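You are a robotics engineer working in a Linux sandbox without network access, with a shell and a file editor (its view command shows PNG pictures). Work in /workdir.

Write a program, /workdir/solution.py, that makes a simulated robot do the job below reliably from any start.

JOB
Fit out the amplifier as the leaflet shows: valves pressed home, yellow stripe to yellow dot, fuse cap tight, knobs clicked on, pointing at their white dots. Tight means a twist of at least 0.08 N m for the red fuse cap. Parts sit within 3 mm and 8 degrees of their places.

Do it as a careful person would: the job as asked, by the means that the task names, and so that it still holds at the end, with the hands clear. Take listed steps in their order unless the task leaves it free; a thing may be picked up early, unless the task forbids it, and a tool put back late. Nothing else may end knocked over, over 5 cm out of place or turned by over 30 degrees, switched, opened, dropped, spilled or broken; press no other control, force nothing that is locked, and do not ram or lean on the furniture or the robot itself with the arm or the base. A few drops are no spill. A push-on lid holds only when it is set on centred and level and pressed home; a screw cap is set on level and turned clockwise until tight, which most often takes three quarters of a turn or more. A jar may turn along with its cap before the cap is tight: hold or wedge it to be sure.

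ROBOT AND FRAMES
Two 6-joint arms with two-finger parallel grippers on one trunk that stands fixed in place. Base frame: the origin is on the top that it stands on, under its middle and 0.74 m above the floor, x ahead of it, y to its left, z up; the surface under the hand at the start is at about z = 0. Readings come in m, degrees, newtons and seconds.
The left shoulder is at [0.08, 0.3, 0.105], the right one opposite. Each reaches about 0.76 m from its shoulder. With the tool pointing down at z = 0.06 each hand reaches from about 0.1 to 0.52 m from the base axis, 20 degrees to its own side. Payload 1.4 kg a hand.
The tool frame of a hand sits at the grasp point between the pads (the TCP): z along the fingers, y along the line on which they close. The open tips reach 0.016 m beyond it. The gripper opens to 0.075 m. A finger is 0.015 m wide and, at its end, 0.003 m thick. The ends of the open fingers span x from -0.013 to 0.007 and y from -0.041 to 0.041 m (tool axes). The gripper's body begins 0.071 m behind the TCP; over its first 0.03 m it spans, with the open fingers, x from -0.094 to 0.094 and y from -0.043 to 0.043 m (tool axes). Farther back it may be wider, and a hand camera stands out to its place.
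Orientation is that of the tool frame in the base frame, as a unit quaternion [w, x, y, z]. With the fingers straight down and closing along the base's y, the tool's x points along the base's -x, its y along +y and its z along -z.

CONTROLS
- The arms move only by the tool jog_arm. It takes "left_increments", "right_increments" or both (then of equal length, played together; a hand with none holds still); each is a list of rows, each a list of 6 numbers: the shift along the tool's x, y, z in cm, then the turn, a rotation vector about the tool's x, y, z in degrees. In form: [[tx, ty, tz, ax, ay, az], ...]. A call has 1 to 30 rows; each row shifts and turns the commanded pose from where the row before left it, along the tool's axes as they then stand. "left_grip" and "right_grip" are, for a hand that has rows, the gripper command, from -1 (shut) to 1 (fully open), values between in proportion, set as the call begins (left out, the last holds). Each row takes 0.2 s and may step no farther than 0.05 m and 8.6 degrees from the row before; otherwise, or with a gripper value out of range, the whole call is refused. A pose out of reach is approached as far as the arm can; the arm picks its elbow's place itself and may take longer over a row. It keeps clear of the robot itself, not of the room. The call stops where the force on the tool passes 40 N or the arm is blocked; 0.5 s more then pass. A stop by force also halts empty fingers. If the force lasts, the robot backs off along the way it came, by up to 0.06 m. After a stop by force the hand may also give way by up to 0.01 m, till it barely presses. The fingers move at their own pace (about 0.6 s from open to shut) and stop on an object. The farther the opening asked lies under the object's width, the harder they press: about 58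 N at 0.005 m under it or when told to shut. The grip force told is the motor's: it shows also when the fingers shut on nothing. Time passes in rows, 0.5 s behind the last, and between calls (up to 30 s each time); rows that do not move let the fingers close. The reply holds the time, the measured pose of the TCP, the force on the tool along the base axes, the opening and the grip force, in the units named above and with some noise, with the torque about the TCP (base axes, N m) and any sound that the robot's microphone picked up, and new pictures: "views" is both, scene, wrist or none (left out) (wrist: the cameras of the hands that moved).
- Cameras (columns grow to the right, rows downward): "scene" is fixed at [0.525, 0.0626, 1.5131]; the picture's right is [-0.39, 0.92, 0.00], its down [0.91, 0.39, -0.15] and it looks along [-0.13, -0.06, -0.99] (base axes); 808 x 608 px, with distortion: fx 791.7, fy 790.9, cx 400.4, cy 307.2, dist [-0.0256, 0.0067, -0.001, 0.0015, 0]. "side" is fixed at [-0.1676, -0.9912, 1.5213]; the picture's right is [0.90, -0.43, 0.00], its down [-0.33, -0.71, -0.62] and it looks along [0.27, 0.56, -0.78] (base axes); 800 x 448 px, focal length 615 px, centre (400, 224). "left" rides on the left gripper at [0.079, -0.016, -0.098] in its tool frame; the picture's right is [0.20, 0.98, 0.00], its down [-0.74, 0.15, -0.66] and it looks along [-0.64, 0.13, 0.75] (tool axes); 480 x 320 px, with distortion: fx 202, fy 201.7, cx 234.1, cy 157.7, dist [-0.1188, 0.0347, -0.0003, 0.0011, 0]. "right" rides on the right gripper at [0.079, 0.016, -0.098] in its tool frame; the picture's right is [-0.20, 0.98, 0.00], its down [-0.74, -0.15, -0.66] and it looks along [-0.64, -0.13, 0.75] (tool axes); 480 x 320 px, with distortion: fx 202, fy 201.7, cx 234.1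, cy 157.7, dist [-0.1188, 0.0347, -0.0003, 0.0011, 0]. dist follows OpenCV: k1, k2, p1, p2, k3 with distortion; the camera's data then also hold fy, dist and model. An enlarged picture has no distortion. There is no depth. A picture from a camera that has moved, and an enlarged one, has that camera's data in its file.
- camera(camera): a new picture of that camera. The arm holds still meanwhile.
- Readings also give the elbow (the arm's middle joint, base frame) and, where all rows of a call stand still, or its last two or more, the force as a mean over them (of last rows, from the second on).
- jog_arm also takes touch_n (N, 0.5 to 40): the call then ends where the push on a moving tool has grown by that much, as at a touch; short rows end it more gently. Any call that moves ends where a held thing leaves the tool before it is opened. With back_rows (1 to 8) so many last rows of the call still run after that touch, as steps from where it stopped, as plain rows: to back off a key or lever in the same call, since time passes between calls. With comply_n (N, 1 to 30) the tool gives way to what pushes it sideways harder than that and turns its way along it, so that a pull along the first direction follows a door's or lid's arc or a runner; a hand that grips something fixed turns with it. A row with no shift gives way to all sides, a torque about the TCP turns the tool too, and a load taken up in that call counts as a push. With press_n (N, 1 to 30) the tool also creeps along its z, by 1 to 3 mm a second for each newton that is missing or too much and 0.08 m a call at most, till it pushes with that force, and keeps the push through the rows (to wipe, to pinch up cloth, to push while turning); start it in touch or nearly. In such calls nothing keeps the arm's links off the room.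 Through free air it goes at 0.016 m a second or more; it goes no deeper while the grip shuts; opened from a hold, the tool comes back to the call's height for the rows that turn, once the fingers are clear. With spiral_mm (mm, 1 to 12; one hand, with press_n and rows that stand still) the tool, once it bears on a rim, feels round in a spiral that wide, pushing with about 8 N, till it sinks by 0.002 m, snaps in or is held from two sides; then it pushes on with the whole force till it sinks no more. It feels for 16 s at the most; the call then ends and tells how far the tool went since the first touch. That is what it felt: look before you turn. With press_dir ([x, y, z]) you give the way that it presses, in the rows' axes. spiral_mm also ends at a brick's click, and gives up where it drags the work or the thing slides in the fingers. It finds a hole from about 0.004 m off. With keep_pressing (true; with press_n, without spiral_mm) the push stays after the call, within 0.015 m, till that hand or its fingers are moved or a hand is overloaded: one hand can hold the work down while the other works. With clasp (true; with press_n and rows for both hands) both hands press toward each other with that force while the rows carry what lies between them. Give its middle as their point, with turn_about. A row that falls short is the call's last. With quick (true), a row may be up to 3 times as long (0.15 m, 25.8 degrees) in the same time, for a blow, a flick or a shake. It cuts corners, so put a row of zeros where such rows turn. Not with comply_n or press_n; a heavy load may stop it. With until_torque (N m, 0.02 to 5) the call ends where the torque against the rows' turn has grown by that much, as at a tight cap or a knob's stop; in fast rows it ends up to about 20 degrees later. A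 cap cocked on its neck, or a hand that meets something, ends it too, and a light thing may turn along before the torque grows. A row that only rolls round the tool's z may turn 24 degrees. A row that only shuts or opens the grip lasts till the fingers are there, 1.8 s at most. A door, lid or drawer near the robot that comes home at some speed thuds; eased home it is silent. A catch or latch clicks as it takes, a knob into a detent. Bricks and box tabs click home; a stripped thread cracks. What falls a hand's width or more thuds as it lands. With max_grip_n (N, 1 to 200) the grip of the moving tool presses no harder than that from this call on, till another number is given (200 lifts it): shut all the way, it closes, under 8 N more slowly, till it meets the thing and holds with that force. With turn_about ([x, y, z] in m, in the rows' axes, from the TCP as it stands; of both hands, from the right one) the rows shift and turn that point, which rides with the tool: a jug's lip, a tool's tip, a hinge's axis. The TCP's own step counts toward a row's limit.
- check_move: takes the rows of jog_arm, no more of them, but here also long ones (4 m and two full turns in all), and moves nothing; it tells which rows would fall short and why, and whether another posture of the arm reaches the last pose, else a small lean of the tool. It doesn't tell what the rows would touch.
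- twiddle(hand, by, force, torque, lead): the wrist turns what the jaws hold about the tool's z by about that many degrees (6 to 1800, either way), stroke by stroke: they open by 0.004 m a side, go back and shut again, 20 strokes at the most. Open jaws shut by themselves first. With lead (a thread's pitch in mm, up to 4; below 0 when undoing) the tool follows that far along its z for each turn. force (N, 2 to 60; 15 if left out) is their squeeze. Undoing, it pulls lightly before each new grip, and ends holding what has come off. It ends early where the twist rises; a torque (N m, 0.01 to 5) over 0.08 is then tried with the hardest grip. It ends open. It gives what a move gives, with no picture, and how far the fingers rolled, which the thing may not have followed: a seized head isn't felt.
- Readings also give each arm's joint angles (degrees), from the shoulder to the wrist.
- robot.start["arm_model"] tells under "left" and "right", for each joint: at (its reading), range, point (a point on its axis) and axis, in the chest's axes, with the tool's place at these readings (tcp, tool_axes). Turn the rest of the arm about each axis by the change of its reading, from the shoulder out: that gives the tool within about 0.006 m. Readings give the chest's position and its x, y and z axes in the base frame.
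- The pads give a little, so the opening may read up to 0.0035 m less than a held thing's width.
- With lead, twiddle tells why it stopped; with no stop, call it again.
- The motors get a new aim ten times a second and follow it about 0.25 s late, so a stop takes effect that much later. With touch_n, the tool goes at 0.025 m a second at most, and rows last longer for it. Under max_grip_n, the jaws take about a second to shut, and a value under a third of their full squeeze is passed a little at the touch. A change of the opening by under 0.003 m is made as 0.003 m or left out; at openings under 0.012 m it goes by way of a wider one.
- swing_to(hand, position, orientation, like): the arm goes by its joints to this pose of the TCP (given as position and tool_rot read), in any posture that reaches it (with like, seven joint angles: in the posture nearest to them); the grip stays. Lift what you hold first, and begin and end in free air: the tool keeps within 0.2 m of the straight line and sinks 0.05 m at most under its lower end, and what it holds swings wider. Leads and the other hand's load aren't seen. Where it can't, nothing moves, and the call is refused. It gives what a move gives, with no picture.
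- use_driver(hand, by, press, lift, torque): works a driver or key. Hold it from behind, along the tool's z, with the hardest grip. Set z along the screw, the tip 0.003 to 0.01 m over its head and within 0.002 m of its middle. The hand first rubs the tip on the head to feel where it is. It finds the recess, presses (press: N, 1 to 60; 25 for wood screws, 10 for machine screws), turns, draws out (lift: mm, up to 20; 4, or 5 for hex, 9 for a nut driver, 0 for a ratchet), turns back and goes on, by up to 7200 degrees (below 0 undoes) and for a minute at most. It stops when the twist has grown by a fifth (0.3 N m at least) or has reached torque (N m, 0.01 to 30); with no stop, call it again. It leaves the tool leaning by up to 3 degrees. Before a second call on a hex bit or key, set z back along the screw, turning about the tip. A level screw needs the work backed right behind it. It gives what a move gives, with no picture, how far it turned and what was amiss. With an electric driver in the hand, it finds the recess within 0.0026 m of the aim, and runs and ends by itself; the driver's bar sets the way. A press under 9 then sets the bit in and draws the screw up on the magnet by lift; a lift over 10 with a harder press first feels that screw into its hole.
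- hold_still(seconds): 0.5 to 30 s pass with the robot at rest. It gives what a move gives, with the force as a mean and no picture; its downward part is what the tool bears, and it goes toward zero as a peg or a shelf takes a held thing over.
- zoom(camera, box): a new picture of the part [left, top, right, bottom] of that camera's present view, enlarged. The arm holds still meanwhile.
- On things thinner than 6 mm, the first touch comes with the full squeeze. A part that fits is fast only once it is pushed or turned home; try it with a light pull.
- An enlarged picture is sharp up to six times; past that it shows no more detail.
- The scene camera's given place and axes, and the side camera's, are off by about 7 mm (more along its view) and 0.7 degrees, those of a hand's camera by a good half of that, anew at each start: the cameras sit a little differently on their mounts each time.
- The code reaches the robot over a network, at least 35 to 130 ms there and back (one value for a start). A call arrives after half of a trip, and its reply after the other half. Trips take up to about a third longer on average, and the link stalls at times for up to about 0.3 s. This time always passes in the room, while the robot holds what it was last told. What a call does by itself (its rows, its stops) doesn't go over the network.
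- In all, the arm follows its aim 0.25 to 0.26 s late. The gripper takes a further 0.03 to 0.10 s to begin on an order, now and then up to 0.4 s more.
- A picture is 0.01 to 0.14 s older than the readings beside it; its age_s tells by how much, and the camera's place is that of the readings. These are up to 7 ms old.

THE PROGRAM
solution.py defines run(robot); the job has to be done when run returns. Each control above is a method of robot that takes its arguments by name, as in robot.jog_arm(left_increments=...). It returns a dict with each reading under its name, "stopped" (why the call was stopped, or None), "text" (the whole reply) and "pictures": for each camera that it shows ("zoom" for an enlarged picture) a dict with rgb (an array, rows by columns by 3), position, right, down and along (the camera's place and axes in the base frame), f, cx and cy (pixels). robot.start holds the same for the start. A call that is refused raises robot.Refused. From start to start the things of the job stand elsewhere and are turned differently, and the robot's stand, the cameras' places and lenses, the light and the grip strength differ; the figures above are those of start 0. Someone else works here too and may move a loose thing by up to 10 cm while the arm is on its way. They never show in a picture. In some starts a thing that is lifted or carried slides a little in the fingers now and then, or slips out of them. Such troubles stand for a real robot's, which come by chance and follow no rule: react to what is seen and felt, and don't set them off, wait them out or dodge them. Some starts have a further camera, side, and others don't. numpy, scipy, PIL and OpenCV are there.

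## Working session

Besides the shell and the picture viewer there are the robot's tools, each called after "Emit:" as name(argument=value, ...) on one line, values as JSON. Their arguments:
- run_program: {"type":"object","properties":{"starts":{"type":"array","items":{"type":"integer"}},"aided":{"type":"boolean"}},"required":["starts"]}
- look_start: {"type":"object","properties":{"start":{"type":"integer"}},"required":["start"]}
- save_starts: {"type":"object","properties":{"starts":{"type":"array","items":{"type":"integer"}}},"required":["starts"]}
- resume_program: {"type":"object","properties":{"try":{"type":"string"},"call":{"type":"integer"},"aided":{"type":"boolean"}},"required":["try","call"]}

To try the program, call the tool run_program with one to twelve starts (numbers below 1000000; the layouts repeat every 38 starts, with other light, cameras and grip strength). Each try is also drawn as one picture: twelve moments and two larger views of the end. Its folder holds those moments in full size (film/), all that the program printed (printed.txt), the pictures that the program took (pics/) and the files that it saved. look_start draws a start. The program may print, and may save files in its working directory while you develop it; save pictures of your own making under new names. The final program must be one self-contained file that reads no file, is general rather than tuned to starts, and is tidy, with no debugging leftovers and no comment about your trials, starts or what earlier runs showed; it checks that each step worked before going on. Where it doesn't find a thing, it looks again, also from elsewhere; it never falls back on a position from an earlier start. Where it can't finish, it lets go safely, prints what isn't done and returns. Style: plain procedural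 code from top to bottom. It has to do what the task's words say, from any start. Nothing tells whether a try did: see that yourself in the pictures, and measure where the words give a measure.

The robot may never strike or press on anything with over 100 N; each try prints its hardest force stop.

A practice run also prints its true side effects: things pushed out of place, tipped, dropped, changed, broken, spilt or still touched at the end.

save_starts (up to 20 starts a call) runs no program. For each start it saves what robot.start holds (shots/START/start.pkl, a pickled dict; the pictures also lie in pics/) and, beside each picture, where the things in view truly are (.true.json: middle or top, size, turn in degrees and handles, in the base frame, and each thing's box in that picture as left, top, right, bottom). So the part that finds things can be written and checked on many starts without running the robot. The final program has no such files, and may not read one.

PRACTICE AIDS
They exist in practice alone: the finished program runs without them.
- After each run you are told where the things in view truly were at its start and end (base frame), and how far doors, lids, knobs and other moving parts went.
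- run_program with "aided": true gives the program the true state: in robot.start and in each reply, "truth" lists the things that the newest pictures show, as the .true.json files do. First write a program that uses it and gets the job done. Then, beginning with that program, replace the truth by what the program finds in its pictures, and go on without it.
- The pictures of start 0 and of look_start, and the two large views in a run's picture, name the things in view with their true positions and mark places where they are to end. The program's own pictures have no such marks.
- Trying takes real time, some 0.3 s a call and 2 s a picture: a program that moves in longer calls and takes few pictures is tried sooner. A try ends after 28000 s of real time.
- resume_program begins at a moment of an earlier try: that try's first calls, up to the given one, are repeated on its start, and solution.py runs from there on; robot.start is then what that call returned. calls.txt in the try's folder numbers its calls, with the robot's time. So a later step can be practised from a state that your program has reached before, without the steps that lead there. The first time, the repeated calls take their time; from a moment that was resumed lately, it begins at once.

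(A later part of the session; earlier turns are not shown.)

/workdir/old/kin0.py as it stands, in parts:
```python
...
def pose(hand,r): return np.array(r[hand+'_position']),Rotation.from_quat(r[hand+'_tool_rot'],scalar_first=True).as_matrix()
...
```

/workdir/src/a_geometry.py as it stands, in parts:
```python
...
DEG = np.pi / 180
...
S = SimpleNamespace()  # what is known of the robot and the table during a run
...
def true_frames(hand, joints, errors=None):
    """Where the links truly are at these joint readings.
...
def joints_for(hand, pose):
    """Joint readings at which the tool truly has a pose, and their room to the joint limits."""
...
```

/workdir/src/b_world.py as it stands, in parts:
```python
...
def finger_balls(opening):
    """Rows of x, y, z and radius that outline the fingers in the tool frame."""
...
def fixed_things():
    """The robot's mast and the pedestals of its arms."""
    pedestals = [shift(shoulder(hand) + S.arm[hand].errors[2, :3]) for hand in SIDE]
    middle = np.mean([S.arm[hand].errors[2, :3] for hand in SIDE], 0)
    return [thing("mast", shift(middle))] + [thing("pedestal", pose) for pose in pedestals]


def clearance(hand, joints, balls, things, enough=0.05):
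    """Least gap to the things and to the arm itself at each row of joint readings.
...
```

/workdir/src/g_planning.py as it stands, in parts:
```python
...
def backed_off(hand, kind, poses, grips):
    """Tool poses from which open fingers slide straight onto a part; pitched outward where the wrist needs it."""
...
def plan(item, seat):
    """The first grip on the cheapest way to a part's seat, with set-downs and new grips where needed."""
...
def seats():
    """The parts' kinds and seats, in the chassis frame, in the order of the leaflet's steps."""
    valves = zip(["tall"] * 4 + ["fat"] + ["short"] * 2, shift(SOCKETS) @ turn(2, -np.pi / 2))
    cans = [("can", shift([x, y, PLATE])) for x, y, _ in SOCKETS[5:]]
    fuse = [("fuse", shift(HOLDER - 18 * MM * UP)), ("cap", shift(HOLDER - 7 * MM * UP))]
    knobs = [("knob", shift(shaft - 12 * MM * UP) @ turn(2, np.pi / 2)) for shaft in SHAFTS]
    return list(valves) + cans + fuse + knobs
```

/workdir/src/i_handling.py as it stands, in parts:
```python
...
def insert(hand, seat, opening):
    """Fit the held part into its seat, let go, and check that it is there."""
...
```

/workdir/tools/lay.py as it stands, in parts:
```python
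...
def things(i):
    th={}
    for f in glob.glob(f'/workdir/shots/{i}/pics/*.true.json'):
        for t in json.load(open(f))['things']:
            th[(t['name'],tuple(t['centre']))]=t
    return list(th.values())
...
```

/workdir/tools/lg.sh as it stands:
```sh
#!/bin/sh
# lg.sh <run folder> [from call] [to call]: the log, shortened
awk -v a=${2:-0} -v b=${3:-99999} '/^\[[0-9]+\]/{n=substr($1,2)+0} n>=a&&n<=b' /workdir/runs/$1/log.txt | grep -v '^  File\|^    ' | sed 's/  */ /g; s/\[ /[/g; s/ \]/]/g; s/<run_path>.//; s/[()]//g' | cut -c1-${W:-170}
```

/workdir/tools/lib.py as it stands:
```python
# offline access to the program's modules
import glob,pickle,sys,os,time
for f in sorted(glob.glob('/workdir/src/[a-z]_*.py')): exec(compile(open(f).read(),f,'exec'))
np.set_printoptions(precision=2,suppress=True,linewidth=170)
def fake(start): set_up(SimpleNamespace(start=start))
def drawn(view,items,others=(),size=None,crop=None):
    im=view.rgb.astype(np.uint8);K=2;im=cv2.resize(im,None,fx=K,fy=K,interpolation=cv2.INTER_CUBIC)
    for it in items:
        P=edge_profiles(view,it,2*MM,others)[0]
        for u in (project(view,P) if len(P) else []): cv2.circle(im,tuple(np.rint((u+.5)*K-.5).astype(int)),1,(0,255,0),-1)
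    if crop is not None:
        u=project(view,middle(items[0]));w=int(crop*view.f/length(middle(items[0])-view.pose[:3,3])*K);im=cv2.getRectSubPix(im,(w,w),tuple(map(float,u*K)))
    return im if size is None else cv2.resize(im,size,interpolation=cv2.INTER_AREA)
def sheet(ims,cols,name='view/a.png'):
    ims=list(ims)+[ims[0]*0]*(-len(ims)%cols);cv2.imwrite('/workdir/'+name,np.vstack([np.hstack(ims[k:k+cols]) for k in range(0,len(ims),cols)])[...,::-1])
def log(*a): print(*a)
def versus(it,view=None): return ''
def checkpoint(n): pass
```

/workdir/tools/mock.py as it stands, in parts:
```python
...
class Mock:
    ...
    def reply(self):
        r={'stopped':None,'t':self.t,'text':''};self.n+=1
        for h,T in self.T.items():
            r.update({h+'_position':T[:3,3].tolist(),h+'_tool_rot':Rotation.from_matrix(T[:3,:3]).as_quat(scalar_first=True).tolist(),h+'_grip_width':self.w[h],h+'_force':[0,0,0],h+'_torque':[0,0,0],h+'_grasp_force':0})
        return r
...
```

```bash
cd /workdir; ls runs/031_start38/pics | tail -12; tail -8 runs/031_start38/calls.txt | cut -c1-300; python3 -c "
import pickle
s=pickle.load(open('shots/0/start.pkl','rb'))
print([ (j['at'],j['range']) for j in s['arm_model']['right']['joints']] if 'joints' in s['arm_model']['right'] else s['arm_model']['right'])
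"
```

```text
105_zoom.json
105_zoom.png
117_zoom.json
117_zoom.png
121_zoom.json
121_zoom.png
135_zoom.json
135_zoom.png
140_zoom.json
140_zoom.png
141_zoom.json
141_zoom.png
115 165.1 s jog_arm
116 166.7 s jog_arm
117 166.7 s zoom
118 166.8 s zoom
119 173.3 s jog_arm
120 174.9 s jog_arm
121 177.9 s jog_arm
122 178.6 s swing_to
{'at': [0.37, 26.1, 0.0, 71.96, 82.99, 89.79, 0.39], 'range': [[-148.0, 173.0], [-88.0, 118.0], [0.0, 0.0], [2.0, 175.0], [-88.0, 88.0], [2.0, 178.0], [-118.0, 118.0]], 'point': [[0.06, -0.3, -0.0409], [0.08, -0.2998, 0.0], [0.08, -0.2998, 0.0], [0.1961, -0.2991, 0.2371], [0.4471, -0.2975, 0.2622], [0.4853, -0.2973, 0.1874], [0.4451, -0.2974, 0.1529]], 'axis': [[0.0, 0.0, 1.0], [-0.0064, 1.0, 0.0], [0.0, 0.0, 0.0], [-0.0064, 1.0, 0.0], [-0.0064, 1.0, 0.0], [-0.9998, -0.0064, 0.0184], [-0.0185, 0.0035, -0.9998]], 'slides': [False, False, False, False, False, False, False], 'tcp': [0.3987, -0.2969, 0.0227], 'tool_axes': [[-0.9998, 0.0003, 0.0185], [0.0004, 1.0, 0.0035], [-0.0185, 0.0035, -0.9998]]}
```

```bash
cd /workdir; export OMP_NUM_THREADS=1 OPENBLAS_NUM_THREADS=1; python3 -c "
import cv2,numpy as np
a=[cv2.imread('runs/031_start38/pics/%03d_zoom.png'%i) for i in (140,141)]
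cv2.imwrite('view/a.png',cv2.resize(np.hstack(a),None,fx=1.5,fy=1.5))
"; python3 - <<'EOF'
exec(open('/workdir/tools/lib.py').read())
vars(S).update(pickle.load(open('runs/031_start38/ck_122.pkl','rb')))
a=S.arm['right'];print(a.joints/DEG,a.aim/DEG,S.reply['right_joint angles'])
print(S.reply['text'][:900])
EOF
```

```text
[ 43.25  40.3  -47.79  87.57 -12.99  84.88] [ 43.31  40.35 -47.74  87.38 -12.95  84.94] [43.2, 40.4, 0.0, 42.1, 87.6, 102.9, 84.9]
t: 178.6
left_position: [-0.0725, 0.49, 0.1992]
left_tool_rot: [-0.081, 0.873, -0.456, -0.155]
left_force: [-0.1, 0.8, -0.1]
left_torque: [0.01, -0.03, 0.02]
left_grip_width: 0.0
left_grasp_force: 0.1
left_joint angles: [-124.9, -15.1, 0.0, 100.4, 74.6, 90.0, -0.2]
left_elbow: [0.088, 0.2599, 0.3599]
right_position: [0.3946, 0.022, 0.1549]
right_tool_rot: [0.139, 0.361, 0.922, 0.028]
right_force: [0.3, 0.0, -0.5]
right_torque: [-0.02, -0.02, -0.01]
right_grip_width: 0.024
right_grasp_force: 21.6
right_joint angles: [43.2, 40.4, 0.0, 42.1, 87.6, 102.9, 84.9]
right_elbow: [0.1988, -0.1689, 0.3058]
chest position: [-0.0, 0.0001, 0.105]
chest axes: [[1.0, 0.0, 0.0], [0.0, 1.0, 0.0], [0.0, 0.0, 1.0]]
```

View /workdir/view/a.png

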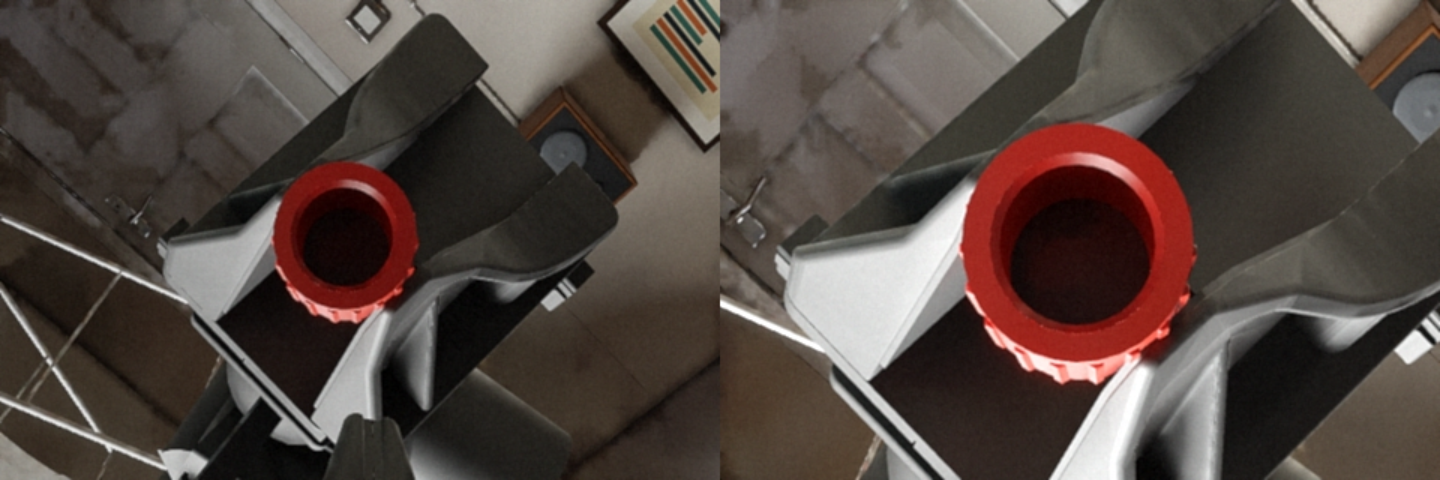

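```bash
cd /workdir; ls runs | head -30 | tr '\n' ' '; for r in 020_start3 021_start3 022_start3; do echo == $r; ls runs/$r | tr '\n' ' '; cat runs/$r/log.txt 2>/dev/null | cut -c1-190 | grep -i -A14 'cap' | head -40; done; grep -n "fuse\|cap" -i shots/0/pics/000_scene.true.json | head; python3 -c "
import sys; sys.path.insert(0,'tools')
from lay import things
for i in (0,3,5): print([t for t in things(i) if 'fuse' in t['name']])"
```

```text
003_start1 004_start0 005_start0 005_start38 006_start0 007_start0 008_start0 009_start0 009_start10 010_start1 010_start10 010_start11 010_start12 010_start2 010_start3 010_start4 010_start5 010_start6 010_start7 010_start8 010_start9 011_start0 011_start3 012_start0 012_start3 013_start0 013_start3 014_start3 015_start3 016_start3 == 020_start3
calls.txt ck_can.pkl ck_cap.pkl ck_capon.pkl ck_knob.pkl film film.png hand159.pkl hand161.pkl hand180.pkl hand198.pkl hand200.pkl hand220.pkl hand237.pkl hand239.pkl hand250.pkl log.txt pics printed.txt solution.py [224] ===== cap
[224] grip 250 0 room 12.4 clear 8
[227] refit [-1.62 -2.99  0.14] 0.82
[235] gripped  F [-0.2, 0.1, 1.4] T [0.0, 0.06, 0.0] w 23.7 g 51 
[236] lifted  F [-0.5, -0.3, -0.8] T [0.04, 0.0, -0.02] w 23.7 g 51 
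[237] hand base moved [ 1.31 -0.82  0.46] turn [ 0.2   1.53 -0.01] 0.85
[239] hand base moved [ 0.09  0.01 -0.02] turn [-0.15  0.07  0.  ] 0.85
[240]   truth ([0.292, -0.036, 0.116], -42.0, 1, [0.102, 0.129])
[240] checkpoint cap t 283.7
[243]   tap [0. 0.] [ 0.09 -0.71  4.14] [0.7, -2.5, 2.4]
[244]   truth ([0.293, -0.034, 0.08], -42.0, 0, [0.067, 0.093])
[245] F=3 off [-0.5 -0.7  4. ] rot [0.  0.3 0. ] F [-1.3, -0.1, 2.7] T [-0.26, 0.09, -0.02] w 23.7 g 52 
[246] F=6 off [-0.7 -1.2  3.6] rot [-0.2  0.  -0.1] F [1.0, 1.1, 6.9] T [-0.38, 0.25, -0.03] w 23.7 g 51 
[247]   truth ([0.292, -0.034, 0.08], -42.0, 0, [0.067, 0.093])
[249] eased off [-0.1 -0.2  4.6] rot [ 0.1  0.1 -0.1] F [0.3, 0.5, -1.0] T [-0.24, 0.19, 0.02] w 23.7 g 51 
[250] hand base moved [ 0.64  0.06 -0.13] turn [-0.12  1.48  0.01] 0.85
[250] eased off [0.2 0.4 4.7] rot [ 1.4 -0.6 -0.1] F [0.3, 0.5, -1.0] T [-0.24, 0.19, 0.02] w 23.7 g 51 
[251]   truth ([0.292, -0.034, 0.08], -42.0, 0, [0.067, 0.093])
[251] checkpoint capon t 292.4
== 021_start3
calls.txt film film.png log.txt pics printed.txt solution.py == 022_start3
calls.txt film film.png log.txt pics printed.txt solution.py 1:{"time_s": 0.0, "things": [{"name": "amplifier chassis", "centre": [0.406, 0.035, 0.052], "size": [0.328, 0.224, 0.104], "yaw": -90.0, "tilt": 0, "foot_top_z": [0.0, 0.104], "box": [308, 276, 517, 454]}, {"name": "screening can", "centre": [0.338, -0.37, 0.04], "size": [0.039, 0.037, 0.079], "yaw": -59.0, "tilt": 0, "foot_top_z": [0.0, 0.079], "box": [234, 240, 243, 261]}, {"name": "screening can", "centre": [0.409, -0.247, 0.04], "size": [0.039, 0.037, 0.079], "yaw": -169.0, "tilt": 0, "foot_top_z": [0.0, 0.079], "box": [261, 295, 288, 321]}, {"name": "cartridge fuse", "centre": [0.335, -0.277, 0.02], "size": [0.006, 0.006, 0.032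], "yaw": -96.0, "tilt": 0, "foot_top_z": [0.004, 0.036]}, {"name": "tall valve", "centre": [0.28, 0.439, 0.015], "size": [0.032, 0.032, 0.104], "yaw": -173.0, "tilt": 92, "foot_top_z": [-0.004, 0.035], "box": [616, 377, 663, 397]}, {"name": "tall valve", "centre": [0.36, 0.269, 0.057], "size": [0.032, 0.032, 0.104], "yaw": -90.0, "tilt": 0, "foot_top_z": [0.005, 0.109], "box": [528, 381, 552, 400]}, {"name": "tall valve", "centre": [0.513, 0.287, 0.015], "size": [0.032, 0.032, 0.104], "yaw": -21.0, "tilt": 92, "foot_top_z": [-0.004, 0.035], "box": [490, 450, 531, 488]}, {"name": "tall valve", "centre": [0.449, 0.411, 0.015], "size": [0.032, 0.032, 0.104], "yaw": -91.0, "tilt": 92, "foot_top_z": [-0.004, 0.035], "box": [576, 456, 599, 492]}, {"name": "fat valve", "centre": [0.612, 0.208, 0.023], "size": [0.044, 0.044, 0.115], "yaw": 152.0, "tilt": 98, "foot_top_z": [-0.016, 0.062], "box": [432, 480, 482, 529]}, {"name": "short valve", "centre": [0.165, 0.198, 0.016], "size": [0.032, 0.032, 0.071], "yaw": -12.0, "tilt": 96, "foot_top_z": [-0.006, 0.037], "box": [520, 275, 558, 292]}, {"name": "short valve", "centre": [0.341, -0.217, 0.041], "size": [0.032, 0.032, 0.071], "yaw": -96.0, "tilt": 0, "foot_top_z": [0.005, 0.076], "box": [295, 271, 314, 292]}, {"name": "red fuse cap", "centre": [0.238, -0.312, 0.013], "size": [0.025, 0.025, 0.026], "yaw": -86.0, "tilt": 0, "foot_top_z": [0.0, 0.026], "box": [275, 210, 290, 225]}, {"name": "cream knob", "centre": [0.251, -0.034, 0.009], "size": [0.024, 0.024, 0.018], "yaw": -177.0, "tilt": 0, "foot_top_z": [0.0, 0.018], "box": [404, 271, 417, 285]}, {"name": "cream knob", "centre": [0.206, -0.143, 0.009], "size": [0.024, 0.024, 0.018], "yaw": -41.0, "tilt": 0, "foot_top_z": [0.0, 0.018], "box": [362, 229, 374, 243]}, {"name": "cream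 knob", "centre": [0.202, -0.194, 0.009], "size": [0.024, 0.024, 0.018], "yaw": 161.0, "tilt": 0, "foot_top_z": [0.0, 0.018], "box": [338, 217, 351, 231]}, {"name": "large valve block", "centre": [0.36, 0.302, 0.009], "size": [0.12, 0.2, 0.018], "yaw": -90.0, "tilt": 0, "foot_top_z": [0.0, 0.018], "box": [502, 337, 589, 437]}]}
[{'name': 'cartridge fuse', 'centre': [0.335, -0.277, 0.02], 'size': [0.006, 0.006, 0.032], 'yaw': -96.0, 'tilt': 0, 'foot_top_z': [0.004, 0.036]}, {'name': 'red fuse cap', 'centre': [0.238, -0.312, 0.013], 'size': [0.025, 0.025, 0.026], 'yaw': -86.0, 'tilt': 0, 'foot_top_z': [0.0, 0.026]}]
[{'name': 'cartridge fuse', 'centre': [0.421, -0.327, 0.02], 'size': [0.006, 0.006, 0.032], 'yaw': -99.0, 'tilt': 0, 'foot_top_z': [0.004, 0.036]}, {'name': 'red fuse cap', 'centre': [0.357, -0.323, 0.013], 'size': [0.025, 0.025, 0.026], 'yaw': -102.0, 'tilt': 0, 'foot_top_z': [0.0, 0.026]}]
[{'name': 'cartridge fuse', 'centre': [0.408, -0.201, 0.02], 'size': [0.006, 0.006, 0.032], 'yaw': -70.0, 'tilt': 0, 'foot_top_z': [0.004, 0.036]}, {'name': 'red fuse cap', 'centre': [0.24, -0.133, 0.013], 'size': [0.025, 0.025, 0.026], 'yaw': -145.0, 'tilt': 0, 'foot_top_z': [0.0, 0.026]}]
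```

```bash
cd /workdir; grep -n "=====" runs/019*/log.txt runs/020*/log.txt; cat runs/023_start3/log.txt 2>/dev/null | cut -c1-200 | head -30; python3 -c "
import cv2,numpy as np,json
a=cv2.imread('runs/031_start38/pics/141_zoom.png')[60:280,130:350]
a=cv2.resize(a,None,fx=4,fy=4,interpolation=cv2.INTER_CUBIC)
b=np.clip((cv2.GaussianBlur(a,(0,0),2)[...,2]/255.)**.5*400,0,255).astype(np.uint8)
cv2.imwrite('view/a.png',np.hstack([a,cv2.cvtColor(b,cv2.COLOR_GRAY2BGR)]))
print(json.load(open('runs/031_start38/pics/141_zoom.json')))
"
```

```text
runs/019_start3/log.txt:1:[112] ===== fuse
runs/019_start3/log.txt:23:[146] ===== knob
runs/020_start3/log.txt:1:[147] ===== can
runs/020_start3/log.txt:23:[184] ===== knob
runs/020_start3/log.txt:49:[224] ===== cap
[511] 0 0.04/0.3 0.07/0.5 0.04/0.6 -0.02/0.3 0.03/1.1 0.01/0.4 0.03/0.4 -0.02/0.5 z 62.5 7.4
[512]   truth ([0.292, -0.034, 0.076], -177.0, 0, [0.063, 0.09])
[525] 1 0.04/0.8 0.01/0.7 0.03/0.7 0.03/0.5 0.02/0.7 0.01/0.4 -0.02/0.9 0.04/0.6 z 62.4 10.6
[526]   truth ([0.292, -0.034, 0.076], 104.0, 0, [0.063, 0.089])
[544] 2 0.04/0.6 0.02/0.8 0.06/0.7 0.00/0.6 0.02/0.9 0.01/0.4 -0.02/0.7 0.01/0.5 z 62.1 10.6
[545]   truth ([0.292, -0.034, 0.076], 24.0, 0, [0.063, 0.089])
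[562] 3 0.00/0.8 0.00/0.7 0.00/0.7 -0.01/1.0 0.03/1.0 0.07/1.5 0.10/1.4 0.16/1.6 z 62.1 9.6
[563]   truth ([0.292, -0.034, 0.076], -42.0, 0, [0.063, 0.089])
[576] 4 0.17/1.6 0.02/1.5 0.16/2.1 0.25/2.2 0.08/2.2 0.14/1.5 0.13/2.0 0.12/1.6 z 61.6 13.9
[577]   truth ([0.292, -0.034, 0.076], -42.0, 0, [0.063, 0.089])
[594] 5 0.28/3.1 0.27/2.2 0.41/3.4 0.35/3.0 0.23/2.7 0.26/2.4 0.35/2.4 0.35/2.7 z 61.9 29.1
[595]   truth ([0.292, -0.034, 0.076], -42.0, 0, [0.063, 0.089])
[613] 6 0.64/5.4 0.37/4.0 0.54/4.4 0.60/5.2 0.51/4.7 0.49/3.9 0.72/5.1 0.72/4.7 z 62.8 51.0
[614]   truth ([0.292, -0.034, 0.076], -42.0, 0, [0.062, 0.089])
[627] 7 0.60/5.2 0.45/4.1 0.60/4.8 0.58/5.0 0.53/4.7 0.47/3.6 0.73/5.6 0.59/4.7 z 62.9 50.5
[628]   truth ([0.292, -0.034, 0.076], -42.0, 0, [0.063, 0.089])
[631]   truth ([0.292, -0.034, 0.076], -42.0, 0, [0.063, 0.089])
{'position': [0.4518, 0.2131, 0.2387], 'right': [0.7253, -0.0777, 0.684], 'down': [-0.5354, 0.561, 0.6314], 'along': [-0.4328, -0.8242, 0.3654], 'f': 1167.7, 'cx': 252.8, 'cy': 515.5, 'age_s': 0.041}
```

View /workdir/view/a.png

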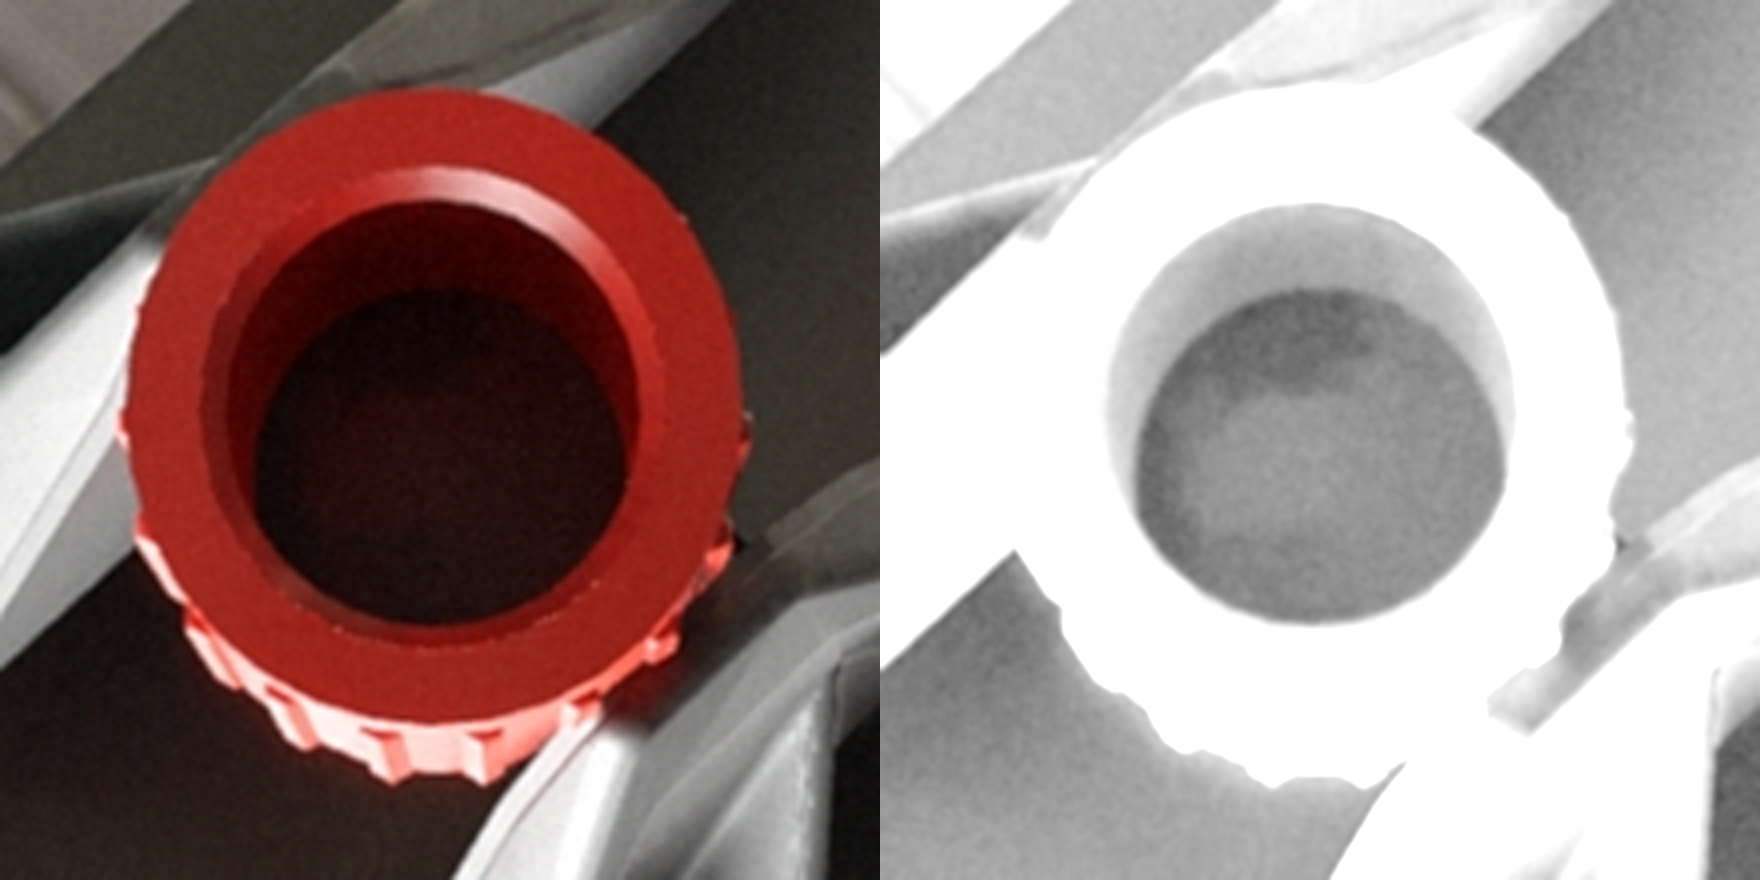

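```bash
cd /workdir; export OMP_NUM_THREADS=1 OPENBLAS_NUM_THREADS=1; sed -n 1,24p runs/019_start3/log.txt | cut -c1-140 | tail -8; head -3 runs/020_start3/log.txt; cat tools/ov.py; grep -n "hold\|SETB\|seated\|=== leg\|sink\|spin" runs/031_start39/log.txt | sed 's/  */ /g' | cut -c1-170 | sed -n 12,80p
```

```text
[139] F=9 off [-0.4  4.3 -3. ] rot [0.2 1.2 0. ] F [0.4, -0.5, 3.3] T [0.04, -0.06, -0.02] w 5.1 g 22 
[141] eased off [ 0.9  3.2 -2.4] rot [ 0.2  0.9 -0.2] F [-0.2, -0.2, 0.0] T [0.02, -0.02, 0.0] w 5.1 g 22 
[142] hand base moved [-0.59 -0.1  -0.08] turn [ 0.05 -0.75 -0.  ] 0.49
[142] eased off [ 0.9  3.8 -2.2] rot [ 1.   1.  -0.2] F [-0.2, -0.2, 0.0] T [0.02, -0.02, 0.0] w 5.1 g 22 
[143]   truth ([0.293, -0.034, 0.071], -58.0, 4, [0.054, 0.087])
[146]   truth ([0.292, -0.034, 0.068], -58.0, 0, [0.052, 0.084])
[146] ===== knob
[146] grip 30 0 room 10.9 clear -17
[147] ===== can
[147] grip 0 -10 room 12.6 clear 34
[150] refit [-1.69 -2.65  0.5 ] 0.75
# ov.py <run folder> calls...: draw the fits that were saved at these calls
exec(open('/workdir/tools/lib.py').read());ims=[]
for c in sys.argv[2:]:
    v,kind,pose,others,_=pickle.load(open(f'runs/{sys.argv[1]}/v/{c}.pkl','rb'));v.rgb=v.rgb.astype(np.float32)
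    im=drawn(v,[thing(kind,pose)],[thing(*o) for o in others],(450,300));cv2.putText(im,c+' '+kind,(3,15),0,.5,(255,255,0),2);ims.append(im)
sheet(ims,min(4,len(ims)))
25:[165] sink 0 3 [0.8 0.3 3.2] [-1.8, -0.6, 4.8] 
26:[166] sink 3 20 [2.8 3.3 0.2] [-3.2, -0.5, 18.3] 
28:[168] sink 3 25 [ 4.5 4.7 -2.3] [-4.5, -1.0, 22.7] 
30:[170] sink 1 30 [ 9. 16.4 -12.8] [-6.8, -3.5, 25.3] 
32:[175] seated 0.11 [-0.1 -0. -0.2 -0. -0. 0. ] False | err [ -8.7 -16.9 3.8] lean 0/0 spin 3
33:[175] SETBACK the knob is not in its seat
34:[180] gone knob 0.21 5.09 | err [ -8.7 -16.9 3.8] lean 0/0 spin 3
38:[207] inspect knob 4 [(0.18)] 0.18 unseen ((0.01), (1.0), 86) | err [ 52.7 563.2 -52. ] lean 0/0 spin 47
47:[257] inspect knob 2 [(0.18)] 0.19 unseen ((0.03), (1.0), 54) | err [173.4 529.2 -52. ] lean 0/0 spin 32
90:[512] inspect knob 4 [(0.14)] 0.15 unseen ((0.02), (1.0), 10) | err [ 50.1 621.7 -52. ] lean 0/0 spin 77
98:[559] === leg knob left cost 3.9 at [ 11.2 -10.6 0.9] lean 0 exact tilt 32 h 14 open 38 t 758
99:[564] reach knob left 0.65 [ 0.8 -0. -0. ] | err [ 2.9 -0.8 -0. ] lean 0/0 spin -0
100:[577] hold 0.47 0.64 apart 4.7 SLID moved [-0.4 0.2 -1.9] [-0.1 0.4 0. ] w 22.7 | err [2.9 1.9 2. ] lean 1/0 spin -0
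101:[577] spin exact ((0.99), (1.0), 6)
103:[579] hold 0.61 0.61 apart 1.8 moved [-0.1 0. 0.1] [ 0.1 0.9 -0.1] w 22.7 | err [1.2 2.8 0.3] lean 1/1 spin 6
104:[579] spin exact ((0.51), (1.0), 4)
125:[602] SETBACK the knob does not go in
129:[637] inspect knob 3 [(0.16)] 0.17 unseen ((0.09), (1.0), -23) | err [ 19. -4.5 -160. ] lean 0/76 spin 85
138:[696] inspect knob 4 [(0.21)] 0.21 unseen ((0.31), (1.0), -95) | err [ 118.5 186.6 -143. ] lean 0/53 spin -162
159:[820] hold 0.55 0.67 apart 3.3 SLID moved [ 1.8 -0.4 -2.1] [ 0.2 5. -0.1] w 22.7 | err [1. 3.8 1.6] lean 4/3 spin 10
160:[820] spin exact ((0.48), (1.0), 10)
174:[836] sink 0 3 [ 0.4 -0.4 2. ] [-0.3, -0.8, 4.0] 
175:[837] sink 2 20 [ 1.2 0.2 -0.4] [0.2, -0.2, 17.8] 
177:[839] sink 3 25 [ 2. 0.9 -1.6] [0.0, 0.6, 22.0] snap
179:[842] SETBACK a pose is out of the left arm's reach
180:[842] SETBACK a pose is out of the left arm's reach
184:[876] inspect knob 4 [(0.18)] 0.18 unseen ((0.0), (1.0), 95) | err [-42.1 611.3 -52. ] lean 0/0 spin 105
193:[923] inspect knob 3 [(0.2)] 0.21 unseen ((0.16), (1.0), -167) | err [ 53. 542.5 -52. ] lean 0/0 spin 45
216:[1060] inspect knob 3 [(0.21)] 0.21 unseen ((0.09), (1.0), -105) | err [ -8.5 543.2 -52. ] lean 0/0 spin 75
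225:[1115] inspect knob 4 [(0.17)] 0.19 unseen ((0.06), (1.0), -97) | err [473.3 400.4 -52. ] lean 0/0 spin 45
245:[1204] === leg knob right cost 7.6 at [5.6 7.1 0.9] lean 0 exact tilt 20 h 14 open 38 t 1635
246:[1207] reach knob right 0.69 [-2.6 -0.7 -0. ] | err [-1.9 -2.7 -0. ] lean 0/0 spin 0
247:[1222] hold 0.65 0.65 apart 0.6 moved [-0.3 -0. -0. ] [ 0.2 -1.3 0.1] w 22.5 | err [-1.4 -2.5 0.4] lean 1/0 spin 0
248:[1222] spin exact ((1.49), (1.0), 3)
250:[1225] hold 0.60 0.59 apart 0.6 moved [-0.3 -0.2 -0.1] [ 0.1 -0.4 0. ] w 22.5 | err [-0.3 -2.7 0.3] lean 1/1 spin 4
251:[1225] spin exact ((1.27), (1.0), -2)
252:[1231] sink 0 2.50 [-0. 2.4 -0.1] [-0.1, -0.8, 3.5] 
256:[1269] inspect knob 3 [(0.19)] 0.19 unseen ((0.01), (1.0), -171) | err [419.9 367.7 -52. ] lean 0/0 spin 15
265:[1320] inspect knob 2 [(0.17)] 0.18 unseen ((-0.0), (1.0), -41) | err [179.9 524.9 -52. ] lean 0/0 spin 30
285:[1414] === leg knob left cost 1.4 at [20. -7.8 0.9] lean 0 exact tilt 0 h 14 open 38 t 1902
286:[1419] reach knob left 0.70 [ 2.7 4.1 -0. ] | err [ 2.1 -0.8 -0. ] lean 0/0 spin 2
287:[1426] SETBACK something is in the fingers' way, 8 mm off
289:[1439] inspect knob 1 [(0.63)] 0.63 exact ((1.3), (1.0), -1) | err [-0.5 -0.7 -0. ] lean 0/0 spin 1
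292:[1462] inspect knob 3 [(0.19)] 0.19 unseen ((0.02), (1.0), 92) | err [ 58.7 558.3 -52. ] lean 0/0 spin 60
350:[1804] === leg knob left cost 3.6 at [20. -7.3 0.9] lean 0 exact tilt 20 h 14 open 38 t 2331
351:[1809] reach knob left 0.69 [ 2.2 1.5 -0. ] | err [ 1.7 0.7 -0. ] lean 0/0 spin 1
352:[1816] SETBACK something is in the fingers' way, 10 mm off
354:[1829] inspect knob 1 [(0.68)] 0.68 exact ((1.4), (1.0), 0) | err [-0.8 -0.8 -0. ] lean 0/0 spin 1
357:[1852] inspect knob 4 [(0.24)] 0.24 unseen ((0.02), (1.0), -112) | err [431.3 419.2 -52. ] lean 0/0 spin -0
388:[2051] inspect knob 4 [(0.28)] 0.28 unseen ((0.04), (1.0), 100) | err [422.1 357.2 -52. ] lean 0/0 spin 45
416:[2199] === leg knob right cost 4.0 at [20. -7.4 0.9] lean 0 exact tilt 32 h 14 open 38 t 2791
417:[2202] reach knob right 0.66 [ 0.9 -0.3 0. ] | err [ 0.1 -1.1 -0. ] lean 0/0 spin 1
418:[2215] hold 0.61 0.65 apart 1.5 moved [-0.3 0.1 0.1] [-0.1 -0.6 0. ] w 22.7 | err [-0.6 -1.5 0.1] lean 0/0 spin 1
419:[2215] spin exact ((0.39), (1.0), -3)
421:[2217] hold 0.62 0.69 apart 2.0 moved [-0.2 0.1 0.1] [-0. -0.6 0. ] w 22.7 | err [-1.9 -1.5 0.5] lean 1/0 spin 1
422:[2217] spin exact ((0.69), (1.0), -2)
424:[2224] sink 0 3 [ 1. -0.4 0.9] [-0.9, 2.3, 2.8] 
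425:[2225] sink 1 20 [-2. -2.9 -3. ] [-0.1, 0.0, 18.2] 
427:[2227] sink 2 25 [-3.6 -4.3 -6.4] [0.1, 0.2, 21.0] snap
429:[2232] seated 0.59 [-0.3 0.1 -0.7 0. -0. 0.6] ((1.31), (1.0), 1) | err [-1.3 -0.9 -0.7] lean 0/0 spin 1
```

```bash
cd /workdir; export OMP_NUM_THREADS=1 OPENBLAS_NUM_THREADS=1; python3 tools/ov.py 031_start39 159 161 577 579 820 1222 1225 2215 2217 175 1419 1809; tools/lg.sh 031_start39 812 845 | grep -v ' tap '; tools/lg.sh 031_start39 580 602 | head -8
```

```text
[814] scan right missing ['knob']
[817] scan right missing ['knob']
[817] put knob [248.3 149.8 56.] lean 0 tilt 33
[820] hold 0.55 0.67 apart 3.3 SLID moved [1.8 -0.4 -2.1] [0.2 5. -0.1] w 22.7 | err [1. 3.8 1.6] lean 4/3 spin 10
[820] spin exact 0.48, 1.0, 10
[836] sink 0 3 [0.4 -0.4 2.] [-0.3, -0.8, 4.0] 
[837] sink 2 20 [1.2 0.2 -0.4] [0.2, -0.2, 17.8] 
[838] relaxed [-0.5 -1.9 2.6] [0.2 -0.1 0.3]
[839] sink 3 25 [2. 0.9 -1.6] [0.0, 0.6, 22.0] snap
[840] relaxed [-0.4 -1.3 1.2] [0.5 -0.2 -0.3]
[842] SETBACK a pose is out of the left arm's reach
[842] SETBACK a pose is out of the left arm's reach
[582] tap 12 [0. 0.] [1.2 -0.6 15.] [0.2, 0.6, 8.7]
[583] tap 12 [-0.5 0.5] [1.3 -0.5 15.1] [1.4, 0.9, 8.2]
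[584] tap 12 [-1. 0.5] [0.6 -0.3 15.] [1.4, -0.6, 9.8]
[585] tap 12 [-1. 0.5] [-0.5 0. 15.] [1.4, 0.4, 10.0]
[586] tap 12 [-0.5 1.5] [-1.2 0.4 14.9] [0.9, -0.4, 8.4]
[587] tap 12 [0.5 2.] [0.4 1.8 14.7] [0.8, -0.9, 7.5]
[588] tap 12 [-1. -2.] [-0.5 -1. 14.7] [1.5, 0.2, 8.2]
[589] tap 12 [-2. -1.5] [-1.5 -0.7 14.6] [0.3, 0.3, 7.9]
```

View /workdir/view/a.png

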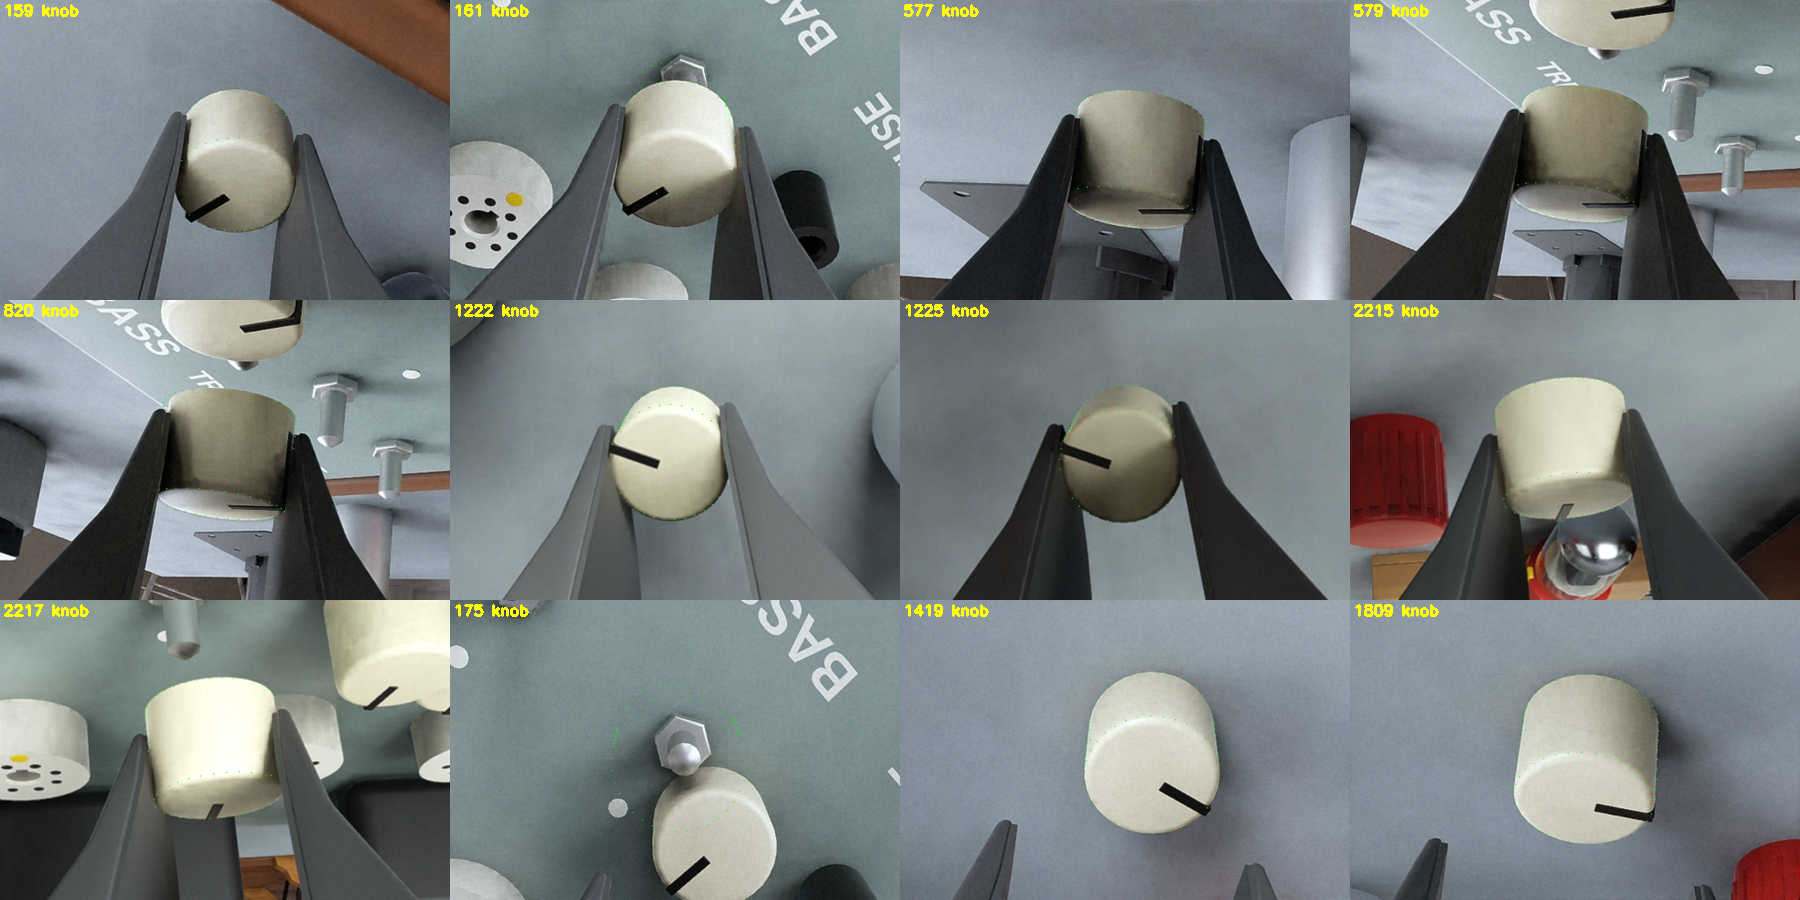

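```bash
cd /workdir; export OMP_NUM_THREADS=1 OPENBLAS_NUM_THREADS=1; ls runs/031_start39/ck_*; sed -n '1415,1430p' runs/031_start39/calls.txt | tr '\n' ';'; python3 - <<'EOF'
exec(open('/workdir/tools/lib.py').read())
vars(S).update(pickle.load(open('runs/031_start39/ck_1414.pkl','rb')))
seat=S.chassis.pose@seats()[-1][1]
for it in S.things: print(it.kind,it.pose[:3,3]*100,it.home)
it=[i for i in S.things if i.kind=='knob' and not i.home][0]
r=plan(it,seat);print(r.hand,r.cost)
ready,grasp=backed_off(r.hand,'knob',it.pose,r.grip),it.pose@r.grip
for p in (ready,grasp):
    q,room=joints_for(r.hand,p);print(q/DEG,room/DEG)
    for o in S.things+fixed_things(): 
        c=clearance(r.hand,q[None],finger_balls(r.opening),[o]) if o is not it else 1
        if c<.04: print('   ',o.kind,c*1000)
    fr=true_frames(r.hand,q);print([np.round(f[:3,3],3) for f in fr])
print(S.arm['left'].errors)
EOF
```

```text
runs/031_start39/ck_1029.pkl
runs/031_start39/ck_1222.pkl
runs/031_start39/ck_1234.pkl
runs/031_start39/ck_143.pkl
runs/031_start39/ck_159.pkl
runs/031_start39/ck_1624.pkl
runs/031_start39/ck_2016.pkl
runs/031_start39/ck_2215.pkl
runs/031_start39/ck_2232.pkl
runs/031_start39/ck_2234.pkl
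runs/031_start39/ck_352.pkl
runs/031_start39/ck_577.pkl
runs/031_start39/ck_67.pkl
runs/031_start39/ck_817.pkl
1415 1907.6 s jog_arm;1416 1914.3 s jog_arm;1417 1915.5 s jog_arm;1418 1916.5 s jog_arm;1419 1916.5 s zoom;1420 1917.4 s jog_arm;1421 1918.2 s jog_arm;1422 1918.9 s jog_arm;1423 1919.7 s jog_arm;1424 1920.5 s jog_arm;1425 1921.2 s jog_arm;1426 1922.0 s jog_arm;1427 1928.7 s jog_arm;1428 1930.5 s jog_arm;1429 1930.5 s zoom;1430 1930.6 s zoom;Traceback (most recent call last):
  File "<stdin>", line 2, in <module>
FileNotFoundError: [Errno 2] No such file or directory: 'runs/031_start39/ck_1414.pkl'
```

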